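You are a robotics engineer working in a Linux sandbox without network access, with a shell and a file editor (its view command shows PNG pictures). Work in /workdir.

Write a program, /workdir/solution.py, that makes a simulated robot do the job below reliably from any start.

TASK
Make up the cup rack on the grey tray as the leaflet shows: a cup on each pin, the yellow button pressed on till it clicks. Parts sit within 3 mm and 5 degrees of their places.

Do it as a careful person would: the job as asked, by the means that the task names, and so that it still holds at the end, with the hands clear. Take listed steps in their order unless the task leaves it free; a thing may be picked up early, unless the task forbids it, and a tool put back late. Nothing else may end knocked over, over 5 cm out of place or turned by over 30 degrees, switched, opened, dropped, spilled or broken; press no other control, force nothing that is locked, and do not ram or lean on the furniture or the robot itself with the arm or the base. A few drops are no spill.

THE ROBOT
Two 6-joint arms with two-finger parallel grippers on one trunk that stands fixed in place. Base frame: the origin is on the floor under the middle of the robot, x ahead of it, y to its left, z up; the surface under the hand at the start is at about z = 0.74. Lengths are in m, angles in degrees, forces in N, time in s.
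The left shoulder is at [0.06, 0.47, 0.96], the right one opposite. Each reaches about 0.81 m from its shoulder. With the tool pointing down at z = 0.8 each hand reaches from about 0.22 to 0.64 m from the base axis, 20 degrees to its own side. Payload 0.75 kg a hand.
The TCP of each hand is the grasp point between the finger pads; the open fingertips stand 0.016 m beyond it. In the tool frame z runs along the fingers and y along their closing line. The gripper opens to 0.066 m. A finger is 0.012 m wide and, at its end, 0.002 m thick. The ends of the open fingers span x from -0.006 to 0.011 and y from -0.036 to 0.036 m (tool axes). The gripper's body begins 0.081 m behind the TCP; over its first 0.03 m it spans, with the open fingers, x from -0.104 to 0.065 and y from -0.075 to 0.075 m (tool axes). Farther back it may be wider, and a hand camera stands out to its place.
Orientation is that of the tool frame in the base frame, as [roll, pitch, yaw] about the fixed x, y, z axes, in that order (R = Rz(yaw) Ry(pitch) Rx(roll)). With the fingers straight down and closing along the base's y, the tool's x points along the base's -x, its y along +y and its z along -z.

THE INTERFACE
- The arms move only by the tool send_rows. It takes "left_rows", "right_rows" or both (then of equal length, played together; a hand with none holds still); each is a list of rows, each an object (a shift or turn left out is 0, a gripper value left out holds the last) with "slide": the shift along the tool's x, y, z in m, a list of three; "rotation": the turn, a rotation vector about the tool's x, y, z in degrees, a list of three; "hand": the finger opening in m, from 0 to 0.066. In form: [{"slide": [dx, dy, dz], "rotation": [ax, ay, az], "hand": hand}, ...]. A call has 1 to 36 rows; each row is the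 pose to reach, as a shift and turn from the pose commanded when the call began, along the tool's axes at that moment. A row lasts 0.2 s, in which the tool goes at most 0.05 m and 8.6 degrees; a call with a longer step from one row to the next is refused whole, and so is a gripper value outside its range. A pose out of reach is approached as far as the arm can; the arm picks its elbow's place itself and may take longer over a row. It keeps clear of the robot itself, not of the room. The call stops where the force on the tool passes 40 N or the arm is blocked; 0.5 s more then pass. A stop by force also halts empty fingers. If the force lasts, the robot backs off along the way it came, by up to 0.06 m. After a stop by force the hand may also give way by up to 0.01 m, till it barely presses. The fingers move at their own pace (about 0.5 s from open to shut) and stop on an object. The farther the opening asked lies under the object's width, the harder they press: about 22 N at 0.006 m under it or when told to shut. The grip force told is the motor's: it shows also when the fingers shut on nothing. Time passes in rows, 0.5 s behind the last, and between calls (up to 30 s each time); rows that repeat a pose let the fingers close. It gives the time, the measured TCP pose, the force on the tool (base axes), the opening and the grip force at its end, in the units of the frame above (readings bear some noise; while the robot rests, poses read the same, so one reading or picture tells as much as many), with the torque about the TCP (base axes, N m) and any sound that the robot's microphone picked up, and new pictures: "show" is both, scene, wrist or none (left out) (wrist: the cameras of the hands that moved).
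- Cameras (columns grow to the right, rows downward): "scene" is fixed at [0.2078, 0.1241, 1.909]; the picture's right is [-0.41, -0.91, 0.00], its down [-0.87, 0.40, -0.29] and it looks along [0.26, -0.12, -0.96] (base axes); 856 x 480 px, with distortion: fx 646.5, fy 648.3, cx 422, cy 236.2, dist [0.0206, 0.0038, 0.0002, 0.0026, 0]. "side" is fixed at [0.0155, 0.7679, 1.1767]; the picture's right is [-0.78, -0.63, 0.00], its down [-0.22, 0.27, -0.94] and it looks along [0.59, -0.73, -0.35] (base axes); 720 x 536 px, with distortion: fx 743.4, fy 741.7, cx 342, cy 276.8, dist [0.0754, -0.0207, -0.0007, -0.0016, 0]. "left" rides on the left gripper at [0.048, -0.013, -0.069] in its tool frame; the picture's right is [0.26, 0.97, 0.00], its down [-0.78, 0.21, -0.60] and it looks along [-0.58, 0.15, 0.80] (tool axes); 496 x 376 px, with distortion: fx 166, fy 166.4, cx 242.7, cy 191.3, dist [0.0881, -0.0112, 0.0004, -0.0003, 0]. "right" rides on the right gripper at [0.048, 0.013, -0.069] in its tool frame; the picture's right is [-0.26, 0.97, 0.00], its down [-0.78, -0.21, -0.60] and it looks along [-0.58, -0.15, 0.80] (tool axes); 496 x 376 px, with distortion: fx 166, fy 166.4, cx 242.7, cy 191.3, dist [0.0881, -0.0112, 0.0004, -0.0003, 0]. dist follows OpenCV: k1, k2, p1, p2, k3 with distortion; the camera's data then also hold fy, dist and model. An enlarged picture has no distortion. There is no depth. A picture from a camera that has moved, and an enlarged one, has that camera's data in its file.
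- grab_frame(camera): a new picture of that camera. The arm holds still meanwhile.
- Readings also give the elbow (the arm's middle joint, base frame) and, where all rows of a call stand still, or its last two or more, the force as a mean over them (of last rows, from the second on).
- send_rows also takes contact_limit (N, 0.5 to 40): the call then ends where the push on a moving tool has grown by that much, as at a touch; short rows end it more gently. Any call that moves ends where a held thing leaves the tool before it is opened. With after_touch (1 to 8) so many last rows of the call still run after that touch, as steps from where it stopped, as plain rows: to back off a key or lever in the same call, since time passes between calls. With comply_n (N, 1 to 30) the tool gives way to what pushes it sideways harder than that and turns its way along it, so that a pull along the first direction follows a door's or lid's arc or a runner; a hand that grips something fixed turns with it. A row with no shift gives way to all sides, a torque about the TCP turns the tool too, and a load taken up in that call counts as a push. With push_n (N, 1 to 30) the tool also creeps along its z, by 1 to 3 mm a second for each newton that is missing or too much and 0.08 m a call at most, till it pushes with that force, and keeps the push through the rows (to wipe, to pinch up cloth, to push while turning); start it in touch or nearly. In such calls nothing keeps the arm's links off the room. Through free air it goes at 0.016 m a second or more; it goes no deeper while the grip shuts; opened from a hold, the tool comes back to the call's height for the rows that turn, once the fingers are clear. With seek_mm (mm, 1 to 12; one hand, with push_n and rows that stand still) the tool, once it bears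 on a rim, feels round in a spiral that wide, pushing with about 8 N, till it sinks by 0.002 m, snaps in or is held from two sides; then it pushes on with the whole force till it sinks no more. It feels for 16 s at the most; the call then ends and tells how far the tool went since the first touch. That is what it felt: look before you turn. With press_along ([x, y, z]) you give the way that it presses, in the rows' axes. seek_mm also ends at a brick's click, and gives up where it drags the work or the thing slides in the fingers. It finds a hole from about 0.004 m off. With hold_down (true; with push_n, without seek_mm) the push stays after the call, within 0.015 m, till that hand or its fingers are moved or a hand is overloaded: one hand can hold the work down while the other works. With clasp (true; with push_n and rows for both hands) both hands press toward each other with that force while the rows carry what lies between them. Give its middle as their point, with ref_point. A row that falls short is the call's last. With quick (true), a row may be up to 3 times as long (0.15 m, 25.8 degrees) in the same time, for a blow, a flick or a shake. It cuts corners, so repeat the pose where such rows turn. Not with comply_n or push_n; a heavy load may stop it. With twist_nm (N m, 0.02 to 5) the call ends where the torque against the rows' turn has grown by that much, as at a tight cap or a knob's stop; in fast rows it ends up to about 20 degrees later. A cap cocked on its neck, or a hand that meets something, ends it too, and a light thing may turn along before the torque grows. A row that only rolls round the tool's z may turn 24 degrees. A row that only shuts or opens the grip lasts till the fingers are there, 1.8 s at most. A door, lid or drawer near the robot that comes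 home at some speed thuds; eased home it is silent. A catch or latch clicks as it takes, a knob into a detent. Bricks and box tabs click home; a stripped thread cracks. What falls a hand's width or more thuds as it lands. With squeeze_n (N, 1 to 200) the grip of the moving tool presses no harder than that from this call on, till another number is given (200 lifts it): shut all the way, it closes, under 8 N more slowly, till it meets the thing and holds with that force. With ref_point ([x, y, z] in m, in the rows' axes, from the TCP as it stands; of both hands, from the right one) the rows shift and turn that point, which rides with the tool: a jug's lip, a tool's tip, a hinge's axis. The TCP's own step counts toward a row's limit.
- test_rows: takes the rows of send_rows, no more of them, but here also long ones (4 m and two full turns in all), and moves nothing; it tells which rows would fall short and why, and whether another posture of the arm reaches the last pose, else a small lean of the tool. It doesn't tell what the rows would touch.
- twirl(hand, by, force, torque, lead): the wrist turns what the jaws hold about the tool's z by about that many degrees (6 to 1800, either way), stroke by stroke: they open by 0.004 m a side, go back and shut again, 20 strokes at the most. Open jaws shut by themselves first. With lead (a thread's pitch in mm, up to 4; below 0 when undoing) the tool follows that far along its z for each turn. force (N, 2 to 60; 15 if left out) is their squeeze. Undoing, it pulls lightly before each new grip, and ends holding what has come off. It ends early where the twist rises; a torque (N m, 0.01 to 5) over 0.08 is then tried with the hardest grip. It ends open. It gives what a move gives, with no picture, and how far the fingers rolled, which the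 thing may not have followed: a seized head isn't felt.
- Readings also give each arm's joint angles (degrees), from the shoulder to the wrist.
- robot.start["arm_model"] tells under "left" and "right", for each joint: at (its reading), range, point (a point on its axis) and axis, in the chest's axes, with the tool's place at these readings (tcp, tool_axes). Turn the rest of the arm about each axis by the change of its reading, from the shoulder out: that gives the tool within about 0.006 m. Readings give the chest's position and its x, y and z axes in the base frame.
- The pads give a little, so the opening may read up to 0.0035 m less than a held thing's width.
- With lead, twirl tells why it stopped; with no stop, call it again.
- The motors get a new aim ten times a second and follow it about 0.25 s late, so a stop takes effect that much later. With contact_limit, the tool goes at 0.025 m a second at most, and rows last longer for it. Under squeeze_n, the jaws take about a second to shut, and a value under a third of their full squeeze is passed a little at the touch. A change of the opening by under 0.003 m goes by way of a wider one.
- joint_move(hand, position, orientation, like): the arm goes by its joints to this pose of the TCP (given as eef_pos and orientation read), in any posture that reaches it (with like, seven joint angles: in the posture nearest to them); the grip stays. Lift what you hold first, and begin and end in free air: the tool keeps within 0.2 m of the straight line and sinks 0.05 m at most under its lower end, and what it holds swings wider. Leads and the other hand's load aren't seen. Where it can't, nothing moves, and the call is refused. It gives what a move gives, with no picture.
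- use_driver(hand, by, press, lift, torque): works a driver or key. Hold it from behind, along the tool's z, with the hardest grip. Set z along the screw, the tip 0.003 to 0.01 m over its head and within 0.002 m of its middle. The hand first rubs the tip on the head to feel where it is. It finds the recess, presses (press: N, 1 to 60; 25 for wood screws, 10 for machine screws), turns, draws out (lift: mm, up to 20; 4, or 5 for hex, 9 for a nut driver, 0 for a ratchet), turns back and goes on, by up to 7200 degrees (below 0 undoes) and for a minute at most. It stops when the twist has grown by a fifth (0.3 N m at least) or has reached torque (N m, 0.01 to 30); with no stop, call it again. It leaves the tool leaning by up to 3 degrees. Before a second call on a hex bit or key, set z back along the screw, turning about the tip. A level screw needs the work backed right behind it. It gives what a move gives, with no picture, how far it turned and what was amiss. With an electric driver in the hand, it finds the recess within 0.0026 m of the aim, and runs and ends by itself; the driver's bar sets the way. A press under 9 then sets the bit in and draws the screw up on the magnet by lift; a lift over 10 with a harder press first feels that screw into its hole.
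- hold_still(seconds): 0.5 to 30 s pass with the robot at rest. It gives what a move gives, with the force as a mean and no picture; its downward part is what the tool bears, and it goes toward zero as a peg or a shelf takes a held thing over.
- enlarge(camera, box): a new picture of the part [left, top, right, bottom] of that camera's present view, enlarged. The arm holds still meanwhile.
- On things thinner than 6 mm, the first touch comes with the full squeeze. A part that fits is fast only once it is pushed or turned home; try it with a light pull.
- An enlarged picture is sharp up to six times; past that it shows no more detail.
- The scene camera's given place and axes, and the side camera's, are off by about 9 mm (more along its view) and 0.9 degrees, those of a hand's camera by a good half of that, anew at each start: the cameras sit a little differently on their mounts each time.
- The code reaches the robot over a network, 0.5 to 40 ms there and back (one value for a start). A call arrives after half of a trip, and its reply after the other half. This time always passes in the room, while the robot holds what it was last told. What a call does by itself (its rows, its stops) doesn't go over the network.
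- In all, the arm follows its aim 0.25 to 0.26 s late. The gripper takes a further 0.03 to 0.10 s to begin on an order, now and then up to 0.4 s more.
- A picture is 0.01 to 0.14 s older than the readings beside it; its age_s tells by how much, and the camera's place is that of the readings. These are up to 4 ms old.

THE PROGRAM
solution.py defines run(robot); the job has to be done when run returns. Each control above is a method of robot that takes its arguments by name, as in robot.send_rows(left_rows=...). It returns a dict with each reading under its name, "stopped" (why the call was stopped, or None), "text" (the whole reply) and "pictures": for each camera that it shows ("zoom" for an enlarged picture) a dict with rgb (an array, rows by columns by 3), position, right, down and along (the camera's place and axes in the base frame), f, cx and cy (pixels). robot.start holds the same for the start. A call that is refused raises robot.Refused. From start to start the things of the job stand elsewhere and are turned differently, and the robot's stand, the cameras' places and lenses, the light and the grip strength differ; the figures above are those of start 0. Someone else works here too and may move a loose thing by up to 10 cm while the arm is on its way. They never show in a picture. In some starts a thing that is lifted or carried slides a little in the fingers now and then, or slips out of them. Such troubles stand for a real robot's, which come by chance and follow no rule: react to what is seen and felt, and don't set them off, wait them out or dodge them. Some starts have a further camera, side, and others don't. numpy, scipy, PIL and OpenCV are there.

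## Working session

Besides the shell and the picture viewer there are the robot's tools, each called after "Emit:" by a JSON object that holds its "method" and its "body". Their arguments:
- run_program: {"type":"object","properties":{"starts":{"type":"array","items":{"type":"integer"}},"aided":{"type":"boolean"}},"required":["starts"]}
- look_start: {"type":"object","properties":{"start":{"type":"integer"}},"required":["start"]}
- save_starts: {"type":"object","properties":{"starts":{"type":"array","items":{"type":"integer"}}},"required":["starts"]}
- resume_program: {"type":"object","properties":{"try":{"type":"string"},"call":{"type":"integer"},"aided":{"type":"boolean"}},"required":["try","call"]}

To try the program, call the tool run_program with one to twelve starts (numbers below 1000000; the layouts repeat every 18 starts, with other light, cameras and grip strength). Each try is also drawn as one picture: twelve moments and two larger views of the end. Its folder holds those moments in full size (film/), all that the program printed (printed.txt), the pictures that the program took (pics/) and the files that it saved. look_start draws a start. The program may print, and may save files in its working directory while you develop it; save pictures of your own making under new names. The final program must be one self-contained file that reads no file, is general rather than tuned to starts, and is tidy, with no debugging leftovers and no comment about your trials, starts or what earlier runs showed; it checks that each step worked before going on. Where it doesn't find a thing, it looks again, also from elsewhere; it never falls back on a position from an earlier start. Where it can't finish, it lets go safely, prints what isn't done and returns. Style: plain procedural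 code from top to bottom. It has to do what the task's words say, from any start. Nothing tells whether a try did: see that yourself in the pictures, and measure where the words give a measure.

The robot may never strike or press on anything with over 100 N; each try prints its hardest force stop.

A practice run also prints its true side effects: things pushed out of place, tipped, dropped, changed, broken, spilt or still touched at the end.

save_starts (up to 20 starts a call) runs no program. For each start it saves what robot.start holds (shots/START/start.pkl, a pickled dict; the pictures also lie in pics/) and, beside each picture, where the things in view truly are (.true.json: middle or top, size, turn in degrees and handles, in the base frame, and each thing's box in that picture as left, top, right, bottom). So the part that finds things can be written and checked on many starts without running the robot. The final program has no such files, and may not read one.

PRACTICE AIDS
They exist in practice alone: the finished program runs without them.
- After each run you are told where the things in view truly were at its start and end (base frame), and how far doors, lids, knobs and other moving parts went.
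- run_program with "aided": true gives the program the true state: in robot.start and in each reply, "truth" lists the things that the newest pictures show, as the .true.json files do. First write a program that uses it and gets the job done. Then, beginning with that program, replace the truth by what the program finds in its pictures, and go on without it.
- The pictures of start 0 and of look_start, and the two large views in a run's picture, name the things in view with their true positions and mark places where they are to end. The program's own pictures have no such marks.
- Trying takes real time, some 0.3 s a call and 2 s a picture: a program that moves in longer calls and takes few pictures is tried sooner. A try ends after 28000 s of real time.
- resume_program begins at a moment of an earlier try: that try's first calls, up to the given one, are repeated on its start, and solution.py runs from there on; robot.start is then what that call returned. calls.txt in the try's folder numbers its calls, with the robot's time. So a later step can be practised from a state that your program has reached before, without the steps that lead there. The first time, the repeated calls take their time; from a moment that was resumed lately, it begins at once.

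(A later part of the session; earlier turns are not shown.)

```bash
cd /workdir && ls -la . src dev runs | head -100 && wc -l src/*.py && cat src/a_geometry.py src/b_shapes.py
```

```text
.:
total 100
drwxr-xr-x  8 agent agent  4096 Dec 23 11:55 .
drwxr-xr-x 22 root  root   4096 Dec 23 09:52 ..
drwxr-xr-x  2 agent agent  4096 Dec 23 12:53 dev
drwxr-xr-x  2 agent agent  4096 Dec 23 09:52 pics
drwxr-xr-x 25 agent agent  4096 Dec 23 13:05 runs
drwxr-xr-x 20 agent agent  4096 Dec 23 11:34 shots
-rw-r--r--  1 agent agent 66711 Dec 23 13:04 solution.py
drwxr-xr-x  2 agent agent  4096 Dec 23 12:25 src
drwxr-xr-x  3 agent agent  4096 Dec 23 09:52 start0

dev:
total 15052
drwxr-xr-x 2 agent agent     4096 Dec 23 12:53 .
drwxr-xr-x 8 agent agent     4096 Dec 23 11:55 ..
-rw-r--r-- 1 agent agent  2177854 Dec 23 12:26 a.png
-rw-r--r-- 1 agent agent  1154275 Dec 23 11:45 b.png
-rw-r--r-- 1 agent agent     2767 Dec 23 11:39 ba.py
-rw-r--r-- 1 agent agent      383 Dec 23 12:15 build.py
-rw-r--r-- 1 agent agent     1551 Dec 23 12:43 dbg.py
-rw-r--r-- 1 agent agent     2880 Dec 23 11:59 explib.py
-rw-r--r-- 1 agent agent     3591 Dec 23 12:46 harness.py
-rw-r--r-- 1 agent agent      622 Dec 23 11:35 mont.py
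-rw-r--r-- 1 agent agent      620 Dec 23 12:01 plot.py
-rw-r--r-- 1 agent agent     1581 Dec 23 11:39 prof.py
-rw-r--r-- 1 agent agent     1709 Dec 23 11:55 t1.py
-rw-r--r-- 1 agent agent     1108 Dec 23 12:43 t10.py
-rw-r--r-- 1 agent agent     1211 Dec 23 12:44 t11.py
-rw-r--r-- 1 agent agent    43581 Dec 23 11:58 t2.pkl
-rw-r--r-- 1 agent agent     1234 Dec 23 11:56 t2.py
-rw-r--r-- 1 agent agent     1935 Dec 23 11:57 t3.py
-rw-r--r-- 1 agent agent     3009 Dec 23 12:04 t4.py
-rw-r--r-- 1 agent agent     1548 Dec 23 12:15 t5.py
-rw-r--r-- 1 agent agent     1928 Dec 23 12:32 t6.py
-rw-r--r-- 1 agent agent      492 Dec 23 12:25 t7.py
-rw-r--r-- 1 agent agent     1390 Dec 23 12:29 t8.py
-rw-r--r-- 1 agent agent      723 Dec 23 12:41 t9.py
-rw-r--r-- 1 agent agent     2671 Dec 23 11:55 w0.pkl
-rw-r--r-- 1 agent agent     1515 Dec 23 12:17 x1.py
-rw-r--r-- 1 agent agent     2857 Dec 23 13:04 x2.py
-rw-r--r-- 1 agent agent     1773 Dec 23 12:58 x3.py
-rw-r--r-- 1 agent agent     1111 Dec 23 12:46 xlib.py
-rw-r--r-- 1 agent agent 11924126 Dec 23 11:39 z0.pkl

runs:
total 100
drwxr-xr-x 25 agent agent 4096 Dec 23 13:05 .
drwxr-xr-x  8 agent agent 4096 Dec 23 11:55 ..
drwxr-xr-x  3 agent agent 4096 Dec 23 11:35 002_start1
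drwxr-xr-x  4 agent agent 4096 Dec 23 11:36 003_start0
drwxr-xr-x  4 agent agent 4096 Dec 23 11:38 004_start0
drwxr-xr-x  4 agent agent 4096 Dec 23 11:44 005_start0
drwxr-xr-x  4 agent agent 4096 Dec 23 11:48 006_start0
drwxr-xr-x  4 agent agent 4096 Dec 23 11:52 007_start0
drwxr-xr-x  4 agent agent 4096 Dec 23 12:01 008_start0
drwxr-xr-x  5 agent agent 4096 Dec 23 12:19 009_start4
drwxr-xr-x  5 agent agent 4096 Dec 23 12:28 010_start5
drwxr-xr-x  5 agent agent 4096 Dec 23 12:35 011_start4
drwxr-xr-x  5 agent agent 4096 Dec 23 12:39 011_start5
drwxr-xr-x  5 agent agent 4096 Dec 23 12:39 011_start8
drwxr-xr-x  5 agent agent 4096 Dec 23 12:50 012_start17
drwxr-xr-x  5 agent agent 4096 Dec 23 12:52 012_start4
drwxr-xr-x  5 agent agent 4096 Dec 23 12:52 012_start5
drwxr-xr-x  5 agent agent 4096 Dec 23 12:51 012_start6
drwxr-xr-x  5 agent agent 4096 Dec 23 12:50 012_start8
drwxr-xr-x  4 agent agent 4096 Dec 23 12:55 013_start8
drwxr-xr-x  4 agent agent 4096 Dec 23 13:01 014_start8
drwxr-xr-x  5 agent agent 4096 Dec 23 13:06 015_start17
drwxr-xr-x  5 agent agent 4096 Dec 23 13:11 015_start5
drwxr-xr-x  5 agent agent 4096 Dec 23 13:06 015_start6
drwxr-xr-x  5 agent agent 4096 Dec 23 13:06 015_start8

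src:
total 76
drwxr-xr-x 2 agent agent  4096 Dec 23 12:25 .
drwxr-xr-x 8 agent agent  4096 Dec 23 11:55 ..
-rw-r--r-- 1 agent agent  2391 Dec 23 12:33 a_geometry.py
-rw-r--r-- 1 agent agent  8129 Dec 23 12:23 b_shapes.py
-rw-r--r-- 1 agent agent 16103 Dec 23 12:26 c_fit.py
-rw-r--r-- 1 agent agent  9571 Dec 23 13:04 d_arms.py
-rw-r--r-- 1 agent agent  2853 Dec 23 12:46 e_look.py
-rw-r--r-- 1 agent agent 12758 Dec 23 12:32 g_plan.py
-rw-r--r-- 1 agent agent  7344 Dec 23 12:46 h_handle.py
   82 src/a_geometry.py
  161 src/b_shapes.py
  317 src/c_fit.py
  209 src/d_arms.py
   57 src/e_look.py
  235 src/g_plan.py
  172 src/h_handle.py
 1233 total
"""Makes up the cup rack: bar into the tray, button onto its stud, five pins, five cups.

Every part is found by fitting the edges of its shape to the pictures. Lengths are in metres
and angles in degrees, but the shapes of the parts are written down in millimetres.
"""
import cv2
import numpy as np
from scipy.linalg import block_diag
from scipy.spatial import ConvexHull
from scipy.spatial.transform import Rotation

MM = 0.001
TABLE = 0.74
UP = np.array([0.0, 0.0, 1.0])
HANDS = ("left", "right")
RANDOM = np.random.default_rng(0)


# ---------------------------------------------------------------- poses

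def pose(place=(0, 0, 0), axes=np.eye(3)):
    """A 4 x 4 pose, or a stack of them."""
    out = np.zeros(np.broadcast_shapes(np.shape(place)[:-1], np.shape(axes)[:-2]) + (4, 4))
    out[..., :3, :3], out[..., :3, 3], out[..., 3, 3] = axes, place, 1
    return out


def turn(order, *angles):
    angles = np.stack(np.broadcast_arrays(*angles), -1)
    turns = Rotation.from_euler(order, angles.reshape(-1, len(order)), degrees=True)
    return turns.as_matrix().reshape(angles.shape[:-1] + (3, 3))


def inverse(frame):
    return np.linalg.inv(frame)


def carry(frame, points):
    """Points of a frame in the frame's parent; a stack of frames gives a stack of point sets."""
    place = frame[:3, 3] if frame.ndim == 2 else frame[..., None, :3, 3]
    return np.asarray(points) @ frame[..., :3, :3].swapaxes(-1, -2) + place


def shifted(frame, shift):
    return pose(frame[..., :3, 3] + shift, frame[..., :3, :3])


def raised(frame, height):
    return shifted(frame, height * UP)


def twist(step):
    """The pose for a shift and a rotation vector in radians."""
    axes = Rotation.from_rotvec(step[..., 3:].reshape(-1, 3)).as_matrix()
    return pose(step[..., :3], axes.reshape(step.shape[:-1] + (3, 3)))


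def untwist(frame):
    turns = Rotation.from_matrix(frame[..., :3, :3].reshape(-1, 3, 3)).as_rotvec()
    return np.concatenate([frame[..., :3, 3], turns.reshape(frame.shape[:-2] + (3,))], -1)


def length(vectors):
    return np.linalg.norm(vectors, axis=-1)


def unit(vectors):
    return vectors / (length(vectors)[..., None] + 1e-12)


def tilt(frame):
    return np.degrees(np.arccos(np.clip(frame[2, 2], -1, 1)))


def heading(vector):
    return np.degrees(np.arctan2(vector[1], vector[0]))


def wrapped(angle):
    return (angle + 180) % 360 - 180


# ---------------------------------------------------------------- shapes
# A shape has solids (convex, they hide things and are kept clear of) and edges. A row of the
# edges holds: point, direction, the normals of the two faces that meet there, the direction
# of the brighter side (zero where that depends on the light), weight and sample spacing.

def solid(corners):
    corners = np.asarray(corners, float) * MM
    hull = ConvexHull(corners)
    middle = (corners.min(0) + corners.max(0)) / 2
    return {"planes": np.unique(hull.equations.round(6), axis=0), "corners": corners[hull.vertices],
            "middle": middle, "radius": length(corners - middle).max()}


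def box(xs, ys, zs):
    return solid([(x, y, z) for x in xs for y in ys for z in zs])


def ring(count):
    angles = (np.arange(count) + 0.5) * 2 * np.pi / count
    return np.c_[np.cos(angles), np.sin(angles), np.zeros(count)]


def drum(*profile):
    return solid(np.vstack([radius * ring(16) + z * UP for radius, z in profile]))


def edge_rows(points, *columns):
    count = len(points)
    return np.hstack([points] + [np.broadcast_to(column, (count, np.shape(column)[-1])) for column in columns])


def line(start, end, face, other=None, bright=(0, 0, 0), weight=1.0, spacing=3.0):
    start, end = np.array(start, float), np.array(end, float)
    count = max(2, round(length(end - start) / spacing))
    points = start + (np.arange(count)[:, None] + 0.5) / count * (end - start)
    return edge_rows(points * MM, unit(end - start), face, face if other is None else other, bright,
                     [weight], [length(end - start) / count * MM])


def circle(middle, radius, face=(0, 1), other=(0, 1), bright=(0, 0), weight=1.0, count=32):
    """A level circle; the faces and the brighter side are given as (outward, upward)."""
    out = ring(count)
    return edge_rows((np.array(middle) + radius * out) * MM, np.cross(UP, out),
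                     *[unit(a * out + b * UP) for a, b in (face, other, bright)],
                     [weight], [2 * np.pi * radius / count * MM])


def block_edges(half_x, half_y, height, contrast, foot_weight):
    rows = []
    for normal, along, reach, half in (((1, 0, 0), (0, 1, 0), half_x, half_y), ((0, 1, 0), (1, 0, 0), half_y, half_x)):
        for sign in (1, -1):
            out, run = sign * np.array(normal), half * np.array(along)
            top = out * reach + height * UP
            rows.append(line(top - run, top + run, UP, out, bright=-out if contrast > 0 else (0, 0, 0)))
            rows.append(line(out * reach - run, out * reach + run, out, bright=-contrast * (out - UP),
                             weight=foot_weight))
    for x in (1, -1):
        for y in (1, -1):
            rows.append(line((x * half_x, y * half_y, 0), (x * half_x, y * half_y, height), (x, 0, 0), (0, y, 0),
                             weight=0.5))
    return rows


def shape(solids, edges, flanks=(), contrast=0):
    """Flanks are the (radius, z, radius, z) of round faces, whose outlines depend on the view."""
    edges = np.vstack(list(edges) + [np.zeros((0, 17))])
    return {"solids": solids, "edges": edges[edges[:, 15] > 0], "flanks": flanks, "contrast": contrast}


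def tray_shape():
    solids = [box((-65, 65), (-185, 185), (0, 15.6))]
    edges = block_edges(64.5, 184.5, 15.5, 1, 0)
    edges = [rows * np.r_[np.ones(15), 0.5, 1] for rows in edges]
    label = [(-60, -80, 16.3), (-44, -80, 16.3), (-44, 20, 16.3), (-60, 20, 16.3)]
    for start, end in zip(label, label[1:] + label[:1]):
        edges.append(line(start, end, UP, bright=np.cross(UP, unit(np.subtract(end, start))), spacing=2))
    for y in (1, -1):
        solids.append(box((-26, 26), (y * 100, y * 176), (16, 20)))
        solids.append(solid([(x, y * b, z) for x in (-26, 26)
                             for b, z in ((176, 16), (176, 42), (174, 42), (171, 38), (171, 16))]))
        edges.append(line((-26, y * 176, 42), (26, y * 176, 42), UP, (0, y, 0), spacing=2))
        for x in (1, -1):
            solids.append(solid([(x * a, y * b, z) for b in (100, 171)
                                 for a, z in ((26, 16), (26, 42), (24, 42), (21, 38), (21, 16))]))
            edges.append(line((x * 26, y * 100, 42), (x * 26, y * 171, 42), UP, (x, 0, 0), spacing=2))
            edges.append(line((x * 21, y * 100, 38), (x * 21, y * 171, 38), (-x, 0, 0), bright=UP, weight=0.5))
            for b in (100, 176):
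                edges.append(line((x * 26, y * b, 17), (x * 26, y * b, 41), (x, 0, 0), (0, y * np.sign(b - 150), 0),
                                  spacing=2))
            edges.append(circle((x * 52.5, y * 172.5, 16.8), 1.7, bright=(1, 0), weight=2, count=8))
    edges.append(circle((*STUD, 18), 9, weight=0.5))
    return shape(solids, edges)


def bar_shape():
    holes = [circle((0, y, 18), 6.4, bright=(1, 0)) for y in HOLES]
    return shape([box((-20, 20), (-170, 170), (0, 18))], block_edges(20, 170, 18, -1, 0.15) + holes)


def block_shape():
    return shape([box((-50, 50), (-82, 82), (0, 30))], block_edges(50, 82, 30, 1, 0.15))


def pin_shape():
    solids = [drum((6, 0), (6, 54)), drum((12.5, 17), (12.5, 23), (11.5, 24)), drum((15, 54), (15, 58)),
              drum((8, 58), (8, 131), (7, 139), (4.8, 143))]
    edges = [circle((0, 0, 131), 8, (1, 0), (1, 0), (0, -1), weight=2),
             circle((0, 0, 143), 4.8, (0, 1), (1, 0.55), count=16),
             circle((0, 0, 58), 15, (0, 1), (1, 0), count=48), circle((0, 0, 54), 15, (1, 0), (0, -1), count=48),
             circle((0, 0, 17), 12.5, (1, 0), (0, -1), count=40)]
    flanks = [(8, 60, 8, 130), (8, 131, 7, 139), (7, 139, 4.8, 143), (6, 26, 6, 46), (12.5, 17, 12.5, 23),
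              (15, 54, 15, 58)]
    return shape(solids, edges, flanks)


def cup_shape():
    bands = [(20.1, 68.5, 19.9, 88), (21, 50, 20.6, 61), (21.7, 32.5, 21.4, 43), (22.9, 4, 22.6, 25)]
    solids = [drum((19.8, 88), (22.5, 4), (21, 0))]
    edges = [circle((0, 0, 88), 19.9, (0, 1), (1, 0), (-1, 1), count=48),
             circle((0, 0, 88), 9.9, bright=(1, 0), count=24)]
    return shape(solids, edges, bands, contrast=1)


def button_shape():
    return shape([drum((13, 0), (13, 14), (11.5, 16))],
                 [circle((0, 0, 0), 13, (1, 0), (1, 0), count=40), circle((0, 0, 15.5), 12.3, (0, 1), (1, 1), count=40)],
                 [(13, 0, 13, 14)])


def leaflet_shape():
    corners = [(0, -210, 0), (0, 210, 0), (150, 210, 266), (150, -210, 266)]
    return shape([solid(corners + [(200, -210, 0), (200, 210, 0)])],
                 [line(start, end, (-0.87, 0, 0.5), spacing=8) for start, end in zip(corners, corners[1:] + corners[:1])])


def finger_shape(side):
    """One finger in the tool's axes, with the plane of its pad at y = 0."""
    def section(back, front, inner, outer, z):
        return [(x, side * y, z) for x in (back, front) for y in (inner, outer)]
    knuckle = section(-22.4, 23.2, 6.2, 27.7, -50)
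    edges = [line((8.3, side * 2.8, 16), (17.8, side * 18.8, -26), (1, 0, 0), bright=(0, side, 0), spacing=1),
             line((-1.5, side * 0.9, 16), (-15, side * 4.3, -26), (0, -side, 0), bright=(-1, 0, 0), spacing=1),
             line((-1.5, side * 0.9, 16), (8.3, side * 0.9, 16), (0, -side, 0), bright=UP, spacing=0.5)]
    return shape([solid(section(-1.5, 8.3, 0.9, 2.8, 16) + knuckle), solid(knuckle + section(-22, 22, 8, 30, -80))],
                 edges)


def palm_shape(side):
    return shape([box((-21, 21), (-78, 78), (-110, -79)), box((-32, 32), (-78, 78), (-112, -102)),
                  box((-42, 22), (-25, 25), (-215, -110)), box((-125, -40), (-30, 30), (-152, -103)),
                  box((20, 68), (-13 * side - 13, -13 * side + 13), (-101, -75))], [])


HOLES = (-140, -70, 0, 70, 140)
STUD = (-46.2, 105)
SHAPES = {"tray": tray_shape(), "bar": bar_shape(), "block": block_shape(), "pin": pin_shape(),
          "cup": cup_shape(), "button": button_shape(), "finger+": finger_shape(1), "finger-": finger_shape(-1),
          "left": palm_shape(1), "right": palm_shape(-1), "leaflet": leaflet_shape(),
          "stand": shape([box((-300, 180), (-620, 620), (0, 100))], [])}
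```

```bash
cd /workdir && cat src/c_fit.py src/e_look.py
```

```text
# ---------------------------------------------------------------- fitting shapes to pictures
# BODIES holds everything that has a pose: parts, hands, fingers and cameras. A body's pose
# is given in the frame of its parent, or in the room's if it has none.

BODIES = {}


def add_body(name, kind, frame, parent=None):
    BODIES[name] = {"kind": kind, "pose": frame, "parent": parent}


def lineage(name):
    return [] if name is None else [name] + lineage(BODIES[name]["parent"])


def where(name):
    body = BODIES[name]
    return body["pose"] if body["parent"] is None else where(body["parent"]) @ body["pose"]


def attach(name, parent, frame=None):
    """Lets a body ride on another, from the pose in the room that it has or is given."""
    frame = where(name) if frame is None else frame
    BODIES[name].update(parent=parent, pose=frame if parent is None else inverse(where(parent)) @ frame)


def named(kind):
    return [name for name, body in BODIES.items() if body["kind"] == kind]


def camera_pose(picture):
    left, _, right = np.linalg.svd(np.c_[picture["right"], picture["down"], picture["along"]])
    return pose(picture["position"], left @ right)


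def make_view(picture, camera):
    """A picture made ready for fitting; camera names the body that took it."""
    image = cv2.GaussianBlur(picture["rgb"].astype(np.float32), (0, 0), 0.7)
    image *= 110 / max(np.percentile(image, 80), 25)
    return {"image": image, "camera": camera, "size": np.array(image.shape[1::-1]),
            "f": np.array([picture["f"], picture.get("fy", picture["f"])]),
            "centre": np.array([picture["cx"], picture["cy"]]), "dist": picture.get("dist", np.zeros(5))}


def project(view, points):
    """Pixels of points given in the camera's frame; far outside for those that it cannot see."""
    flat = points[..., :2] / np.maximum(points[..., 2:], 1e-4)
    x, y = flat[..., 0], flat[..., 1]
    r2 = np.minimum(x * x + y * y, 4.0)
    k1, k2, p1, p2, k3 = view["dist"]
    bent = flat * (1 + r2 * (k1 + r2 * (k2 + r2 * k3)))[..., None]
    bent += np.stack([2 * p1 * x * y + p2 * (r2 + 2 * x * x), p1 * (r2 + 2 * y * y) + 2 * p2 * x * y], -1) \
        * (r2 < 4.0)[..., None]
    return np.clip(bent * view["f"] + view["centre"], -9999, 9999)


def in_picture(view, pixels, border=3):
    return ((pixels > border) & (pixels < view["size"] - 1 - border)).all(-1)


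def colours(image, pixels):
    flat = pixels.reshape(-1, 2).astype(np.float32)
    flat = np.vstack([flat, np.zeros((-len(flat) % 512, 2), np.float32)]).reshape(-1, 512, 2)
    found = cv2.remap(image, flat, None, cv2.INTER_LINEAR, borderMode=cv2.BORDER_REPLICATE)
    return found.reshape(-1, *image.shape[2:])[:pixels.size // 2].reshape(pixels.shape[:-1] + image.shape[2:])


def edges_seen_from(kind, eye):
    """The edges of a shape that face an eye, outlines included, in the shape's frame."""
    form = SHAPES[kind]
    rows = [form["edges"]]
    reach = max(length(eye[:2]), 1e-6)
    for r0, z0, r1, z1 in form["flanks"]:
        slope = (r0 - r1) / (z1 - z0)
        cosine = (r0 * MM - slope * (eye[2] - z0 * MM)) / reach
        if abs(cosine) < 0.95:
            for sign in (1, -1):
                angle = np.arctan2(eye[1], eye[0]) + sign * np.arccos(cosine)
                out = np.array([np.cos(angle), np.sin(angle), 0])
                rows.append(line(r0 * out + z0 * UP, r1 * out + z1 * UP, unit(eye), bright=-form["contrast"] * out,
                                 spacing=2))
    rows = np.vstack(rows)
    toward = unit(eye - rows[:, :3])
    return rows[np.maximum((toward * rows[:, 6:9]).sum(1), (toward * rows[:, 9:12]).sum(1)) > 0.08]


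def hidden(camera, points, owner):
    """Which points of the room lie behind some body, or within a hair of the outline of another."""
    out = np.zeros(len(points), bool)
    eye = where(camera)[:3, 3]
    for name, body in BODIES.items():
        if body["kind"] not in SHAPES or name == BODIES[camera]["parent"]:
            continue
        into = inverse(where(name))
        start = carry(into, eye)
        rays = carry(into, points) - start
        span = length(rays)
        grow = -0.4 * MM if name == owner else 1.5 * MM if name[:4] in ("left", "righ") else 0.3 * MM
        short = 1 - (0 if name == owner else 2.5 * MM) / span
        for part in SHAPES[body["kind"]]["solids"]:
            along = np.clip(rays @ (part["middle"] - start) / span ** 2, 0, 1)
            near = np.flatnonzero(~out & (length(start + along[:, None] * rays - part["middle"])
                                          < part["radius"] + 2 * MM))
            if len(near) == 0:
                continue
            planes = part["planes"]
            rate = rays[near] @ planes[:, :3].T
            rate[rate == 0] = 1e-12
            cross = (grow - planes[:, 3] - planes[:, :3] @ start) / rate
            enter = np.where(rate < 0, cross, 0).max(1)
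            leave = np.where(rate > 0, cross, 1).min(1)
            out[near] = enter < np.minimum(leave, short[near])
    return out


def samples(view, name):
    """The edge rows of a body that a view should show, thinned to one in about three pixels."""
    frame, camera = where(name), where(view["camera"])
    rows = edges_seen_from(BODIES[name]["kind"], carry(inverse(frame), camera[:3, 3]))
    into = inverse(camera) @ frame
    pixels = project(view, carry(into, rows[:, :3]))
    apart = length(project(view, carry(into, rows[:, :3] + rows[:, 3:6] * rows[:, 16:])) - pixels)
    stride = np.clip(np.floor(3 / (apart + 1e-6)), 1, 4)
    rows[:, 15] *= np.minimum(apart * stride / 3, 1.5)
    rows = rows[in_picture(view, pixels) & (np.arange(len(rows)) % stride == 0)]
    return rows[~hidden(view["camera"], carry(frame, rows[:, :3]), name)]


def in_image(view, into, rows):
    """Camera points, pixels, unit normals and the side that should be brighter, for edge rows."""
    points = carry(into, rows[:, :3])
    pixels = project(view, points)
    along = unit(project(view, points + 2e-4 * rows[:, 3:6] @ into[:3, :3].T) - pixels)
    normals = np.c_[-along[:, 1], along[:, 0]]
    brighter = project(view, points + 2e-4 * rows[:, 12:15] @ into[:3, :3].T) - pixels
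    return points, pixels, normals, np.sign((brighter * normals).sum(1))


def find_edges(view, pixels, normals, signs, reach):
    """How far along each normal the likeliest edge lies, and how clear it is (0 to 1)."""
    count = int(np.ceil(reach * 1.5)) + 2
    steps = np.arange(-count, count + 1)
    along = np.c_[normals[:, 1], -normals[:, 0]]
    grid = pixels[:, None] + steps[:, None] * normals[:, None]
    profile = sum(colours(view["image"], grid + side * along[:, None]) for side in (-1, 0, 1)) / 3
    slope = (profile[:, 2:] - profile[:, :-2]) / 2
    strength = length(slope) / np.sqrt(3) * np.sqrt(60 / (profile[:, 1:-1].mean(2) + 10))
    inner = strength[:, 1:-1]
    peak = (inner >= strength[:, :-2]) & (inner > strength[:, 2:])
    peak &= slope[:, 1:-1].sum(2) * signs[:, None] >= 0
    clear = np.clip(inner - 0.7, 0, None)
    clear = peak * clear / (clear + 2.5)
    best = (clear * np.exp(-0.5 * (steps[2:-2] / reach) ** 2)).argmax(1)
    index = np.arange(len(best))
    before, at, after = (strength[index, best + k] for k in range(3))
    offset = steps[2:-2][best] + np.clip(0.5 * (before - after) / np.minimum(before - 2 * at + after, -1e-6), -1, 1)
    return offset, clear[index, best] * in_picture(view, pixels + offset[:, None] * normals, 2)


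def slack(shift, angle):
    """How far a pose may be off, as a covariance: mm and degrees, one figure or one for each axis."""
    return np.diag((np.r_[np.broadcast_to(shift, 3) * MM, np.radians(np.broadcast_to(angle, 3))] + 1e-6) ** 2)


def slack_about(name, frame, spread):
    """A body's slack, where it is known for shifts and turns in another frame of the room."""
    local = inverse(frame) @ where(name)
    back = local[:3, :3].T
    change = np.block([[back, back @ np.cross(np.eye(3), local[:3, 3]).T], [np.zeros((3, 3)), back]])
    return change @ spread @ change.T


def edge_terms(view, name, rows, target, normals, free):
    """The pixel errors of a body's edges and how they change with the poses of the free bodies."""
    camera = where(view["camera"])
    room = carry(where(name), rows[:, :3])
    points = carry(inverse(camera), room)
    pull = normals * view["f"] / points[:, 2:]
    pull = np.c_[pull, -(pull * points[:, :2]).sum(1) / points[:, 2]] @ camera[:3, :3].T
    jacobian = np.zeros((len(rows), 6 * len(free)))
    for k, body in enumerate(free):
        sign = (body in lineage(name)) - (body in lineage(view["camera"]))
        if sign:
            frame = where(body)
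            jacobian[:, 6 * k:6 * k + 6] = sign * np.c_[pull @ frame[:3, :3],
                                                        np.cross(room - frame[:3, 3], pull) @ frame[:3, :3]]
    return ((project(view, points) - target) * normals).sum(1), jacobian


def fit(views, names, free, reaches=(4, 3, 2, 1.5, 1.5), anchors=None):
    """Moves the free bodies, within their slack, till the edges of the named ones match the views.

    Gives for each named body the weight of its edges that should show and the share that was found,
    and the slack that remains for the first free body.
    """
    anchors = {name: (anchors or {}).get(name, BODIES[name]["pose"]) for name in free}
    hessian = stiffness = np.linalg.inv(block_diag(*free.values())) if free else np.eye(6)
    for number, reach in enumerate(reaches):
        if number % 3 == 0:
            sets = [(view, name, samples(view, name)) for view in views for name in names]
            sets = [entry for entry in sets if len(entry[2])]
        found = []
        for view, name, rows in sets:
            _, pixels, normals, signs = in_image(view, inverse(where(view["camera"])) @ where(name), rows)
            offset, clear = find_edges(view, pixels, normals, signs, reach)
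            found.append((view, name, rows, pixels + offset[:, None] * normals, normals, clear))
        for _ in range(2 if free else 0):
            hessian = stiffness.copy()
            gradient = stiffness @ np.concatenate([untwist(inverse(anchors[n]) @ BODIES[n]["pose"]) for n in free])
            for view, name, rows, target, normals, clear in found:
                error, jacobian = edge_terms(view, name, rows, target, normals, free)
                weight = 0.5 * rows[:, 15] * clear / (1 + (error / (0.6 * reach)) ** 2) ** 2 / max(0.5 * reach, 1)
                hessian += jacobian.T @ (jacobian * weight[:, None])
                gradient += jacobian.T @ (weight * error)
            for name, step in zip(free, np.linalg.solve(hessian, -gradient).reshape(-1, 6)):
                BODIES[name]["pose"] = BODIES[name]["pose"] @ twist(step)
    totals = {name: np.zeros(2) for name in names}
    for view, name, rows, target, normals, clear in found:
        error = edge_terms(view, name, rows, target, normals, {})[0]
        totals[name] += rows[:, 15].sum(), rows[:, 15] @ (np.minimum(2 * clear, 1) * np.exp(-(error / 1.3) ** 2))
    matches = {name: (shown, matched / max(shown, 1e-6)) for name, (shown, matched) in totals.items()}
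    return matches, np.linalg.inv(hessian)[:6, :6]


def overall(matches):
    shown, share = np.array(list(matches.values())).T
    return shown @ share / (shown.sum() + 3)


def edge_maps(view, blur):
    """For each of twelve directions, how near a clear edge lies that brightens that way."""
    if ("maps", blur) not in view:
        image = view["image"]
        across, down = (cv2.Sobel(image, -1, *order, scale=1 / 8) for order in ((1, 0), (0, 1)))
        size = np.sqrt((across ** 2 + down ** 2).mean(2) * 60 / (image.mean(2) + 10))
        angle = np.arctan2(down.sum(2), across.sum(2))
        clear = np.clip(size - 0.9, 0, None)
        clear = clear / (clear + 2.5) * (size / (cv2.dilate(size, np.ones((3, 3))) + 1e-6)) ** 2
        disc = cv2.getStructuringElement(cv2.MORPH_ELLIPSE, (2 * blur - 1, 2 * blur - 1))
        maps = np.array([cv2.GaussianBlur(cv2.dilate(clear * np.clip(np.cos(angle - k * np.pi / 6), 0, 1) ** 8, disc),
                                          (0, 0), 0.5 * blur) for k in range(12)], np.float32)
        view["maps", blur] = np.concatenate([maps, np.maximum(maps, np.roll(maps, 6, 0))])
    return view["maps", blur]


def edge_scores(view, pixels, normals, signs, weights, blur):
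    """The mean edge match of each set of pixels; the last axis but one runs along a set."""
    normals = normals * np.where(signs < 0, -1, 1)[..., None]
    layer = np.round(np.arctan2(normals[..., 1], normals[..., 0]) * 6 / np.pi).astype(int) % 12 + 12 * (signs == 0)
    spots = np.clip(np.round(pixels).astype(int), 0, view["size"] - 1)
    match = edge_maps(view, blur)[layer, spots[..., 1], spots[..., 0]] * in_picture(view, pixels, 1)
    return (match * weights).sum(-1) / weights.sum(-1)


def search(view, names, body, spread, count, tries):
    """The likeliest distinct poses of a body that may be off by the given slack."""
    camera, frame = inverse(where(view["camera"])), where(body)
    sets = [(name, samples(view, name)) for name in names]
    seen = [in_image(view, camera @ where(name), rows) + (rows[:, 15],) for name, rows in sets if len(rows)]
    if not seen:
        return []
    columns = [np.concatenate(column) for column in zip(*seen)]
    points, first, normals, signs, weights = (column[::len(column) // 200 + 1] for column in columns)
    root = np.linalg.cholesky(spread).T

    def rate(steps, blur):
        moves = twist(steps @ root)
        moves = camera @ frame @ (inverse(moves) if body in lineage(view["camera"]) else moves) @ inverse(camera @ frame)
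        pixels = project(view, carry(moves.astype(np.float32), points.astype(np.float32)))
        return edge_scores(view, pixels, normals, signs, weights, blur) - 0.002 * (steps ** 2).sum(1), pixels

    shift = np.median(length(rate(RANDOM.normal(size=(30, 6)), 2)[1] - first))
    blur = 2 if shift < 7 else 4
    steps = RANDOM.normal(size=(tries, 6)) * RANDOM.choice((0.6, 1, 1.5), (tries, 1))
    scores, pixels = map(np.concatenate, zip(*[rate(part, blur) for part in np.array_split(steps, tries // 1000 + 1)]))
    seeds = []
    for _ in range(3 * count):
        top = scores.argmax()
        step = steps[top]
        scores[length(pixels[:, ::8] - pixels[top, ::8]).mean(1) < 1.5 * blur] = -1
        for size, sharp in ((0.4, blur), (0.2, 2), (0.1, 2)):
            near = step + np.vstack([np.zeros(6), size * RANDOM.normal(size=(120, 6))])
            rating, spots = rate(near, sharp)
            step = near[rating.argmax()]
        seeds.append((rating.max(), step, spots[rating.argmax()]))
    best = []
    for _, step, spots in sorted(seeds, key=lambda seed: -seed[0]):
        if all(length(spots - other).mean() > 2 for _, other in best):
            best.append((BODIES[body]["pose"] @ twist(step @ root), spots))
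    return [frame for frame, _ in best[:count]]


def locate(views, names, free, enough=0.7, count=2, tries=2000):
    """Like fit, but where that matches poorly, the first free body is also sought farther off."""
    anchors = {name: BODIES[name]["pose"] for name in free}
    body = next(iter(free))

    def attempt(seed):
        for name in free:
            BODIES[name]["pose"] = seed if name == body else anchors[name]
        matches, left = fit(views, names, free, anchors=anchors)
        step = untwist(inverse(anchors[body]) @ BODIES[body]["pose"])
        rating = overall(matches) - 0.002 * step @ np.linalg.solve(free[body], step)
        poses = {name: BODIES[name]["pose"] for name in free}
        for name in free:
            BODIES[name]["pose"] = anchors[name]
        return rating, matches, left, poses

    results = [attempt(anchors[body])]
    if results[0][0] < enough:
        results += [attempt(seed) for seed in search(views[0], names, body, free[body], count, tries)]
    _, matches, left, poses = max(results, key=lambda result: result[0])
    for name in free:
        BODIES[name]["pose"] = poses[name]
    return matches, left


# ---------------------------------------------------------------- looking with a hand's camera

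def zoomed(robot, camera, view, points, least=2.0, most=3.0):
    """An enlarged view of the part of a view in which the given points of the room lie."""
    pixels = project(view, carry(inverse(where(view["camera"])), points))
    pixels = np.clip(pixels, 0, view["size"])
    half = view["size"] / np.clip((view["size"] / (np.ptp(pixels, axis=0) + 16)).min(), least, most) / 2
    middle = np.clip((pixels.min(0) + pixels.max(0)) / 2, half, view["size"] - half)
    corners = [int(round(value)) for value in (*(middle - half), *(middle + half))]
    return make_view(take(robot.enlarge(camera=camera, box=corners))["pictures"]["zoom"], view["camera"])


def hand_views(robot, hand, points=None):
    views = [make_view(take(robot.grab_frame(camera=hand))["pictures"][hand], hand + " camera")]
    if points is not None:
        views.append(zoomed(robot, hand, views[0], points))
    return views


def fit_camera_to_fingers(view, hand):
    """Finds how the camera sits on the hand from the outline of the open fingers."""
    fingers = [hand + "+", hand + "-"]
    view = dict(view, image=np.maximum(view["image"], np.percentile(view["image"], 24, axis=(0, 1)).astype(np.float32)))
    return overall(locate([view], fingers, {hand + " camera": slack(4.5, 0.4)}, 0.93, 4, 10000)[0])


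def standing():
    """The things that are not part of the robot and not in a hand."""
    return [name for name in BODIES if BODIES[name]["kind"] in SHAPES and lineage(name)[-1] not in HANDS]


def sight(hand, views, loose=None):
    """Finds the hand's true pose among the things around it; `loose` ones may be farther off."""
    shown = {name: samples(views[0], name)[:, 15].sum() for name in standing() if name not in ("leaflet", "stand")}
    names = [name for name in shown if shown[name] > 6]
    if sum(shown.values()) < 70:
        return {}
    arm = ARMS[hand]
    before = {name: BODIES[name]["pose"] for name in names + [hand]}
    free = {hand: None}
    for name in names:
        give = 0.3 if BODIES[name]["parent"] else 0.6 if name == "tray" else 1.2
        free[name] = slack((give, give, 0), (0, 0, 0.3 * give))
    free.update({name: spread for name, spread in (loose or {}).items() if name in names})
    for doubt in (arm["doubt"], arm["doubt"] + arm["first doubt"]):
        free[hand] = hand_slack(hand, doubt) + slack(0.3, 0.08)
        wide = np.trace(free[hand][:3, :3]) > (9 * MM) ** 2
        matches, left = locate(views, names, free, *((0.85, 4, 16000) if wide else (0.62, 2, 2000)))
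        if overall(matches) > 0.48:
            arm["doubt"] = doubt
            learn(hand, where(hand), left + slack(0.2, 0.05))
            return matches
        for name in before:
            BODIES[name]["pose"] = before[name]
    return {}
```

```bash
cd /workdir && cat src/d_arms.py
```

```text
# ---------------------------------------------------------------- the arms
# A hand is not quite where it is read. For each arm a Kalman filter learns, from the hand's own
# pictures, 24 numbers: the room's shift, six joint offsets, the hand's shift, and a local rest.
# The joints also trail their aims, by a learnt amount that depends on the way that they last moved.

SHOULDER = {"left": np.array([0.06, 0.47, 0.96]), "right": np.array([0.06, -0.47, 0.96])}
UPPER_ARM, FOREARM, HAND_LENGTH, CRANK = 0.30594, 0.3, 0.1997, 11.31
LOWEST = np.array([-150, -75, 23, -150, 12, -165])
HIGHEST = np.array([150, 67.5, 165, 150, 121, 165])
PLAY = np.array([0.22, 0.75, 0.33, 0.15, 0.22, 0.3])
GIVE = np.array([1.3, 0.23, 0.3, 1.6, 1.8, 3.0])
MIDDLE = pose((0.5, 0, TABLE))
LOCAL = slack(1.5, 0.35)
OPEN = 0.066
READING = {}
ARMS = {}


def arm_chain(hand, joints):
    """The elbow, the wrist and the tool's pose for joint angles."""
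    swing, lift, bend, *wrist_angles = np.moveaxis(joints, -1, 0)
    elbow = SHOULDER[hand] + UPPER_ARM * turn("ZY", swing, lift + CRANK)[..., 2]
    forearm = turn("ZY", swing, lift + bend)
    wrist = elbow + FOREARM * forearm[..., 2]
    axes = forearm @ turn("ZYZ", *wrist_angles)
    return elbow, wrist, pose(wrist + HAND_LENGTH * axes[..., 2], axes)


def arm_joints(hand, frame):
    """The joint angles for a tool's pose; beyond reach the elbow comes out straight."""
    wrist = frame[..., :3, 3] - HAND_LENGTH * frame[..., :3, 2] - SHOULDER[hand]
    swing = np.degrees(np.arctan2(wrist[..., 1], wrist[..., 0]))
    bend = np.arccos(np.clip((length(wrist) ** 2 - UPPER_ARM ** 2 - FOREARM ** 2) / (2 * UPPER_ARM * FOREARM), -1, 1))
    upper = np.degrees(np.arctan2(length(wrist[..., :2]), wrist[..., 2])
                       - np.arctan2(FOREARM * np.sin(bend), UPPER_ARM + FOREARM * np.cos(bend)))
    rest = turn("ZY", swing, upper + np.degrees(bend)).swapaxes(-1, -2) @ frame[..., :3, :3]
    wrist_angles = np.degrees([np.arctan2(rest[..., 1, 2], rest[..., 0, 2]), np.arccos(np.clip(rest[..., 2, 2], -1, 1)),
                               np.arctan2(rest[..., 2, 1], -rest[..., 2, 0])])
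    return np.stack([swing, upper - CRANK, np.degrees(bend) + CRANK, *wrist_angles], -1)


def error_parts(errors):
    return (MIDDLE @ twist(errors[..., :6]) @ inverse(MIDDLE), errors[..., 6:12],
            twist(errors[..., 12:18] + errors[..., 18:]))


def true_pose(hand, joints, errors=None):
    room, offsets, mount = error_parts(ARMS[hand]["errors"] if errors is None else errors)
    return room @ arm_chain(hand, joints + offsets)[2] @ mount


def joints_for(hand, frame):
    """What the joints have to read for the hand to be truly at a pose."""
    room, offsets, mount = error_parts(ARMS[hand]["errors"])
    return arm_joints(hand, inverse(room) @ frame @ inverse(mount)) - offsets


def leeway(hand, joints):
    """How many degrees the joints are from the nearest limit, or from a stretched elbow."""
    room = np.minimum(joints - LOWEST, HIGHEST - joints).min(-1)
    return np.minimum(room, joints[..., 2] + ARMS[hand]["errors"][8] - LOWEST[2])


def sensitivity(hand, joints):
    """How the hand's pose changes with each of the 24 errors."""
    moved = true_pose(hand, joints, ARMS[hand]["errors"] + 1e-4 * np.eye(24))
    return untwist(inverse(true_pose(hand, joints)) @ moved).T / 1e-4


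def hand_slack(hand, doubt):
    rates = sensitivity(hand, ARMS[hand]["joints"])
    return rates @ doubt @ rates.T


def learn(hand, seen, left):
    """Takes in that the hand was seen at a pose, with that slack left."""
    arm = ARMS[hand]
    before = hand_slack(hand, arm["doubt"])
    gain = arm["doubt"] @ sensitivity(hand, arm["joints"]).T @ np.linalg.inv(before)
    for _ in range(3):
        arm["errors"] = arm["errors"] + gain @ untwist(inverse(true_pose(hand, arm["joints"])) @ seen)
    arm["doubt"] = arm["doubt"] - gain @ (before - left) @ gain.T
    BODIES[hand]["pose"] = true_pose(hand, arm["joints"])


def loosen(hand, share):
    """Forgets a share of the local error, as the arm moves on or its load changes."""
    arm = ARMS[hand]
    keep = np.r_[np.ones(18), np.full(6, 1 - share)]
    arm["errors"] = arm["errors"] * keep
    arm["doubt"] = arm["doubt"] * np.outer(keep, keep) + block_diag(np.zeros((18, 18)), (1 - (1 - share) ** 2) * LOCAL)


def read_pose(hand):
    return pose(READING[hand + "_eef_pos"], turn("xyz", *READING[hand + "_orientation"]))


def take(reply):
    """Notes the readings of a reply."""
    READING.update({"heard": ""}, **reply)
    for hand, arm in ARMS.items():
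        joints = arm_joints(hand, read_pose(hand))
        loosen(hand, 1 - np.exp(-np.abs(joints - arm["joints"]).max() / 25))
        arm["joints"] = joints
        BODIES[hand]["pose"] = true_pose(hand, joints)
        for finger, side in (("+", 1), ("-", -1)):
            BODIES[hand + finger]["pose"] = pose((0, side * READING[hand + "_grip_width"] / 2, 0))
    return reply


def set_up_arms(robot):
    READING.update(robot.start)
    for hand in HANDS:
        frame = read_pose(hand)
        ARMS[hand] = {"joints": arm_joints(hand, frame), "aim": frame, "errors": np.zeros(24), "holds": None, "bears": 0,
                      "lag": np.array([0, 0.55, 0, 0, 0.22, 0]), "way": np.zeros(6),
                      "doubt": block_diag(slack((12, 12, 3), (0.3, 0.3, 0.8)), np.diag([1, 4, 6, 9, 9, 9]),
                                          slack(1.5, 0.6), LOCAL)}
        add_body(hand, hand, frame)
        add_body(hand + " camera", None, inverse(frame) @ camera_pose(robot.start["pictures"][hand]), hand)
        for finger in "+-":
            add_body(hand + finger, "finger" + finger, pose(), hand)
        rates = sensitivity(hand, np.array([0, 30, 70, 0, 60, 0]))[:3] * (np.arange(24) // 6 == 1)
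        doubt = ARMS[hand]["doubt"]
        doubt -= doubt @ rates.T @ np.linalg.solve(rates @ doubt @ rates.T + (9 * MM) ** 2 * np.eye(3), rates @ doubt)
        ARMS[hand]["first doubt"] = doubt
    take(robot.start)


def send(robot, hand, aims, width=None, **options):
    """Plays the aims as rows; tells whether they all ran."""
    arm = ARMS[hand]
    for first in range(0, len(aims), 36):
        part = aims[first:first + 36]
        rows = [{"slide": step[:3].tolist(), "rotation": np.degrees(step[3:]).tolist()}
                for step in untwist(inverse(arm["aim"]) @ part)]
        if width is not None:
            rows = [dict(row, hand=float(np.clip(width, 0, OPEN))) for row in rows]
        reply = take(robot.send_rows(**{hand + "_rows": rows}, **options))
        arm["aim"] = part[-1]
        if reply["stopped"]:
            arm["aim"] = read_pose(hand)
            arm["way"] = np.zeros(6)
            return False
    return True


def sag(hand, joints):
    """How far the joints give way under the weight that the hand is to bear; below zero it presses down."""
    heights = arm_chain(hand, joints + 0.01 * np.eye(7, 6))[2][:, 2, 3]
    return GIVE * ARMS[hand]["bears"] * (heights[6] - heights[:6]) / np.radians(0.01)


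def follow(robot, hand, path, pace=0.04, width=None, free=True, **options):
    """Goes through a list of joint angles; `free` says that the hand ends in free air.

    A shoulder stalls if it is to lift a heavy load fast, so it is given only a small angle a row then.
    """
    arm = ARMS[hand]
    climb, pace = (0.27, min(pace, 0.025)) if arm["bears"] > 3 else (2.5, pace)
    here, way, aims = arm["joints"], arm["way"], []
    aimed = arm_joints(hand, arm["aim"])
    for joints in path:
        way_before, way = way, np.where(np.abs(joints - here) > 0.04, np.sign(joints - here), way)
        for stop, stride in [(here, 0.03)] * bool((way != way_before)[1:3].any()) + [(joints, pace)]:
            give = sag(hand, stop)
            goal = stop - arm["lag"] + way * (PLAY + 0.33 * np.abs(give)) - 1.1 * give
            ends = arm_chain(hand, np.linspace(aimed, goal, 21))[2]
            sizes = untwist(inverse(ends[:-1]) @ ends[1:])
            count = 20 * max(length(sizes[:, :3]).max() / stride, length(sizes[:, 3:]).max() / min(0.13, 4 * stride))
            count = max(count, (aimed[1] - goal[1]) / climb)
            aims += list(arm_chain(hand, np.linspace(aimed, goal, int(count) + 2)[1:])[2])
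            aimed = goal
        here = joints
    before = arm["joints"]
    ran = send(robot, hand, np.array(aims + aims[-1:] * (1 + (len(aims) > 12))), width, **options)
    if ran:
        arm["way"] = way
    if ran and free:
        moved = np.abs(arm["joints"] - before) > 0.3
        arm["lag"] = arm["lag"] + np.where(moved, 0.7, 0.5) * (arm["joints"] - here)
    return ran


def straight(hand, start, goal, spacing):
    """Joint angles along the straight line between two poses of the hand."""
    step = untwist(inverse(start) @ goal)
    count = int(max(length(step[:3]) / spacing, length(step[3:]) / 0.07)) + 1
    return joints_for(hand, start @ twist(np.linspace(0, 1, count + 1)[1:, None] * step))


def glide(robot, hand, goal, pace=0.015, **options):
    return follow(robot, hand, straight(hand, where(hand), goal, max(0.8 * pace, 0.008)), pace, **options)


def set_grip(robot, hand, width, **options):
    send(robot, hand, np.array([ARMS[hand]["aim"]] * 2), width, **options)
    return READING[hand + "_grip_width"]


def tool_axes(azimuth, lean, roll=0):
    """The fingers point down, leaning toward the azimuth, with the camera underneath."""
    return turn("ZXY", azimuth, roll, 180 - np.asarray(lean))


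def bearing(hand, place):
    return heading(np.asarray(place) - SHOULDER[hand])
```

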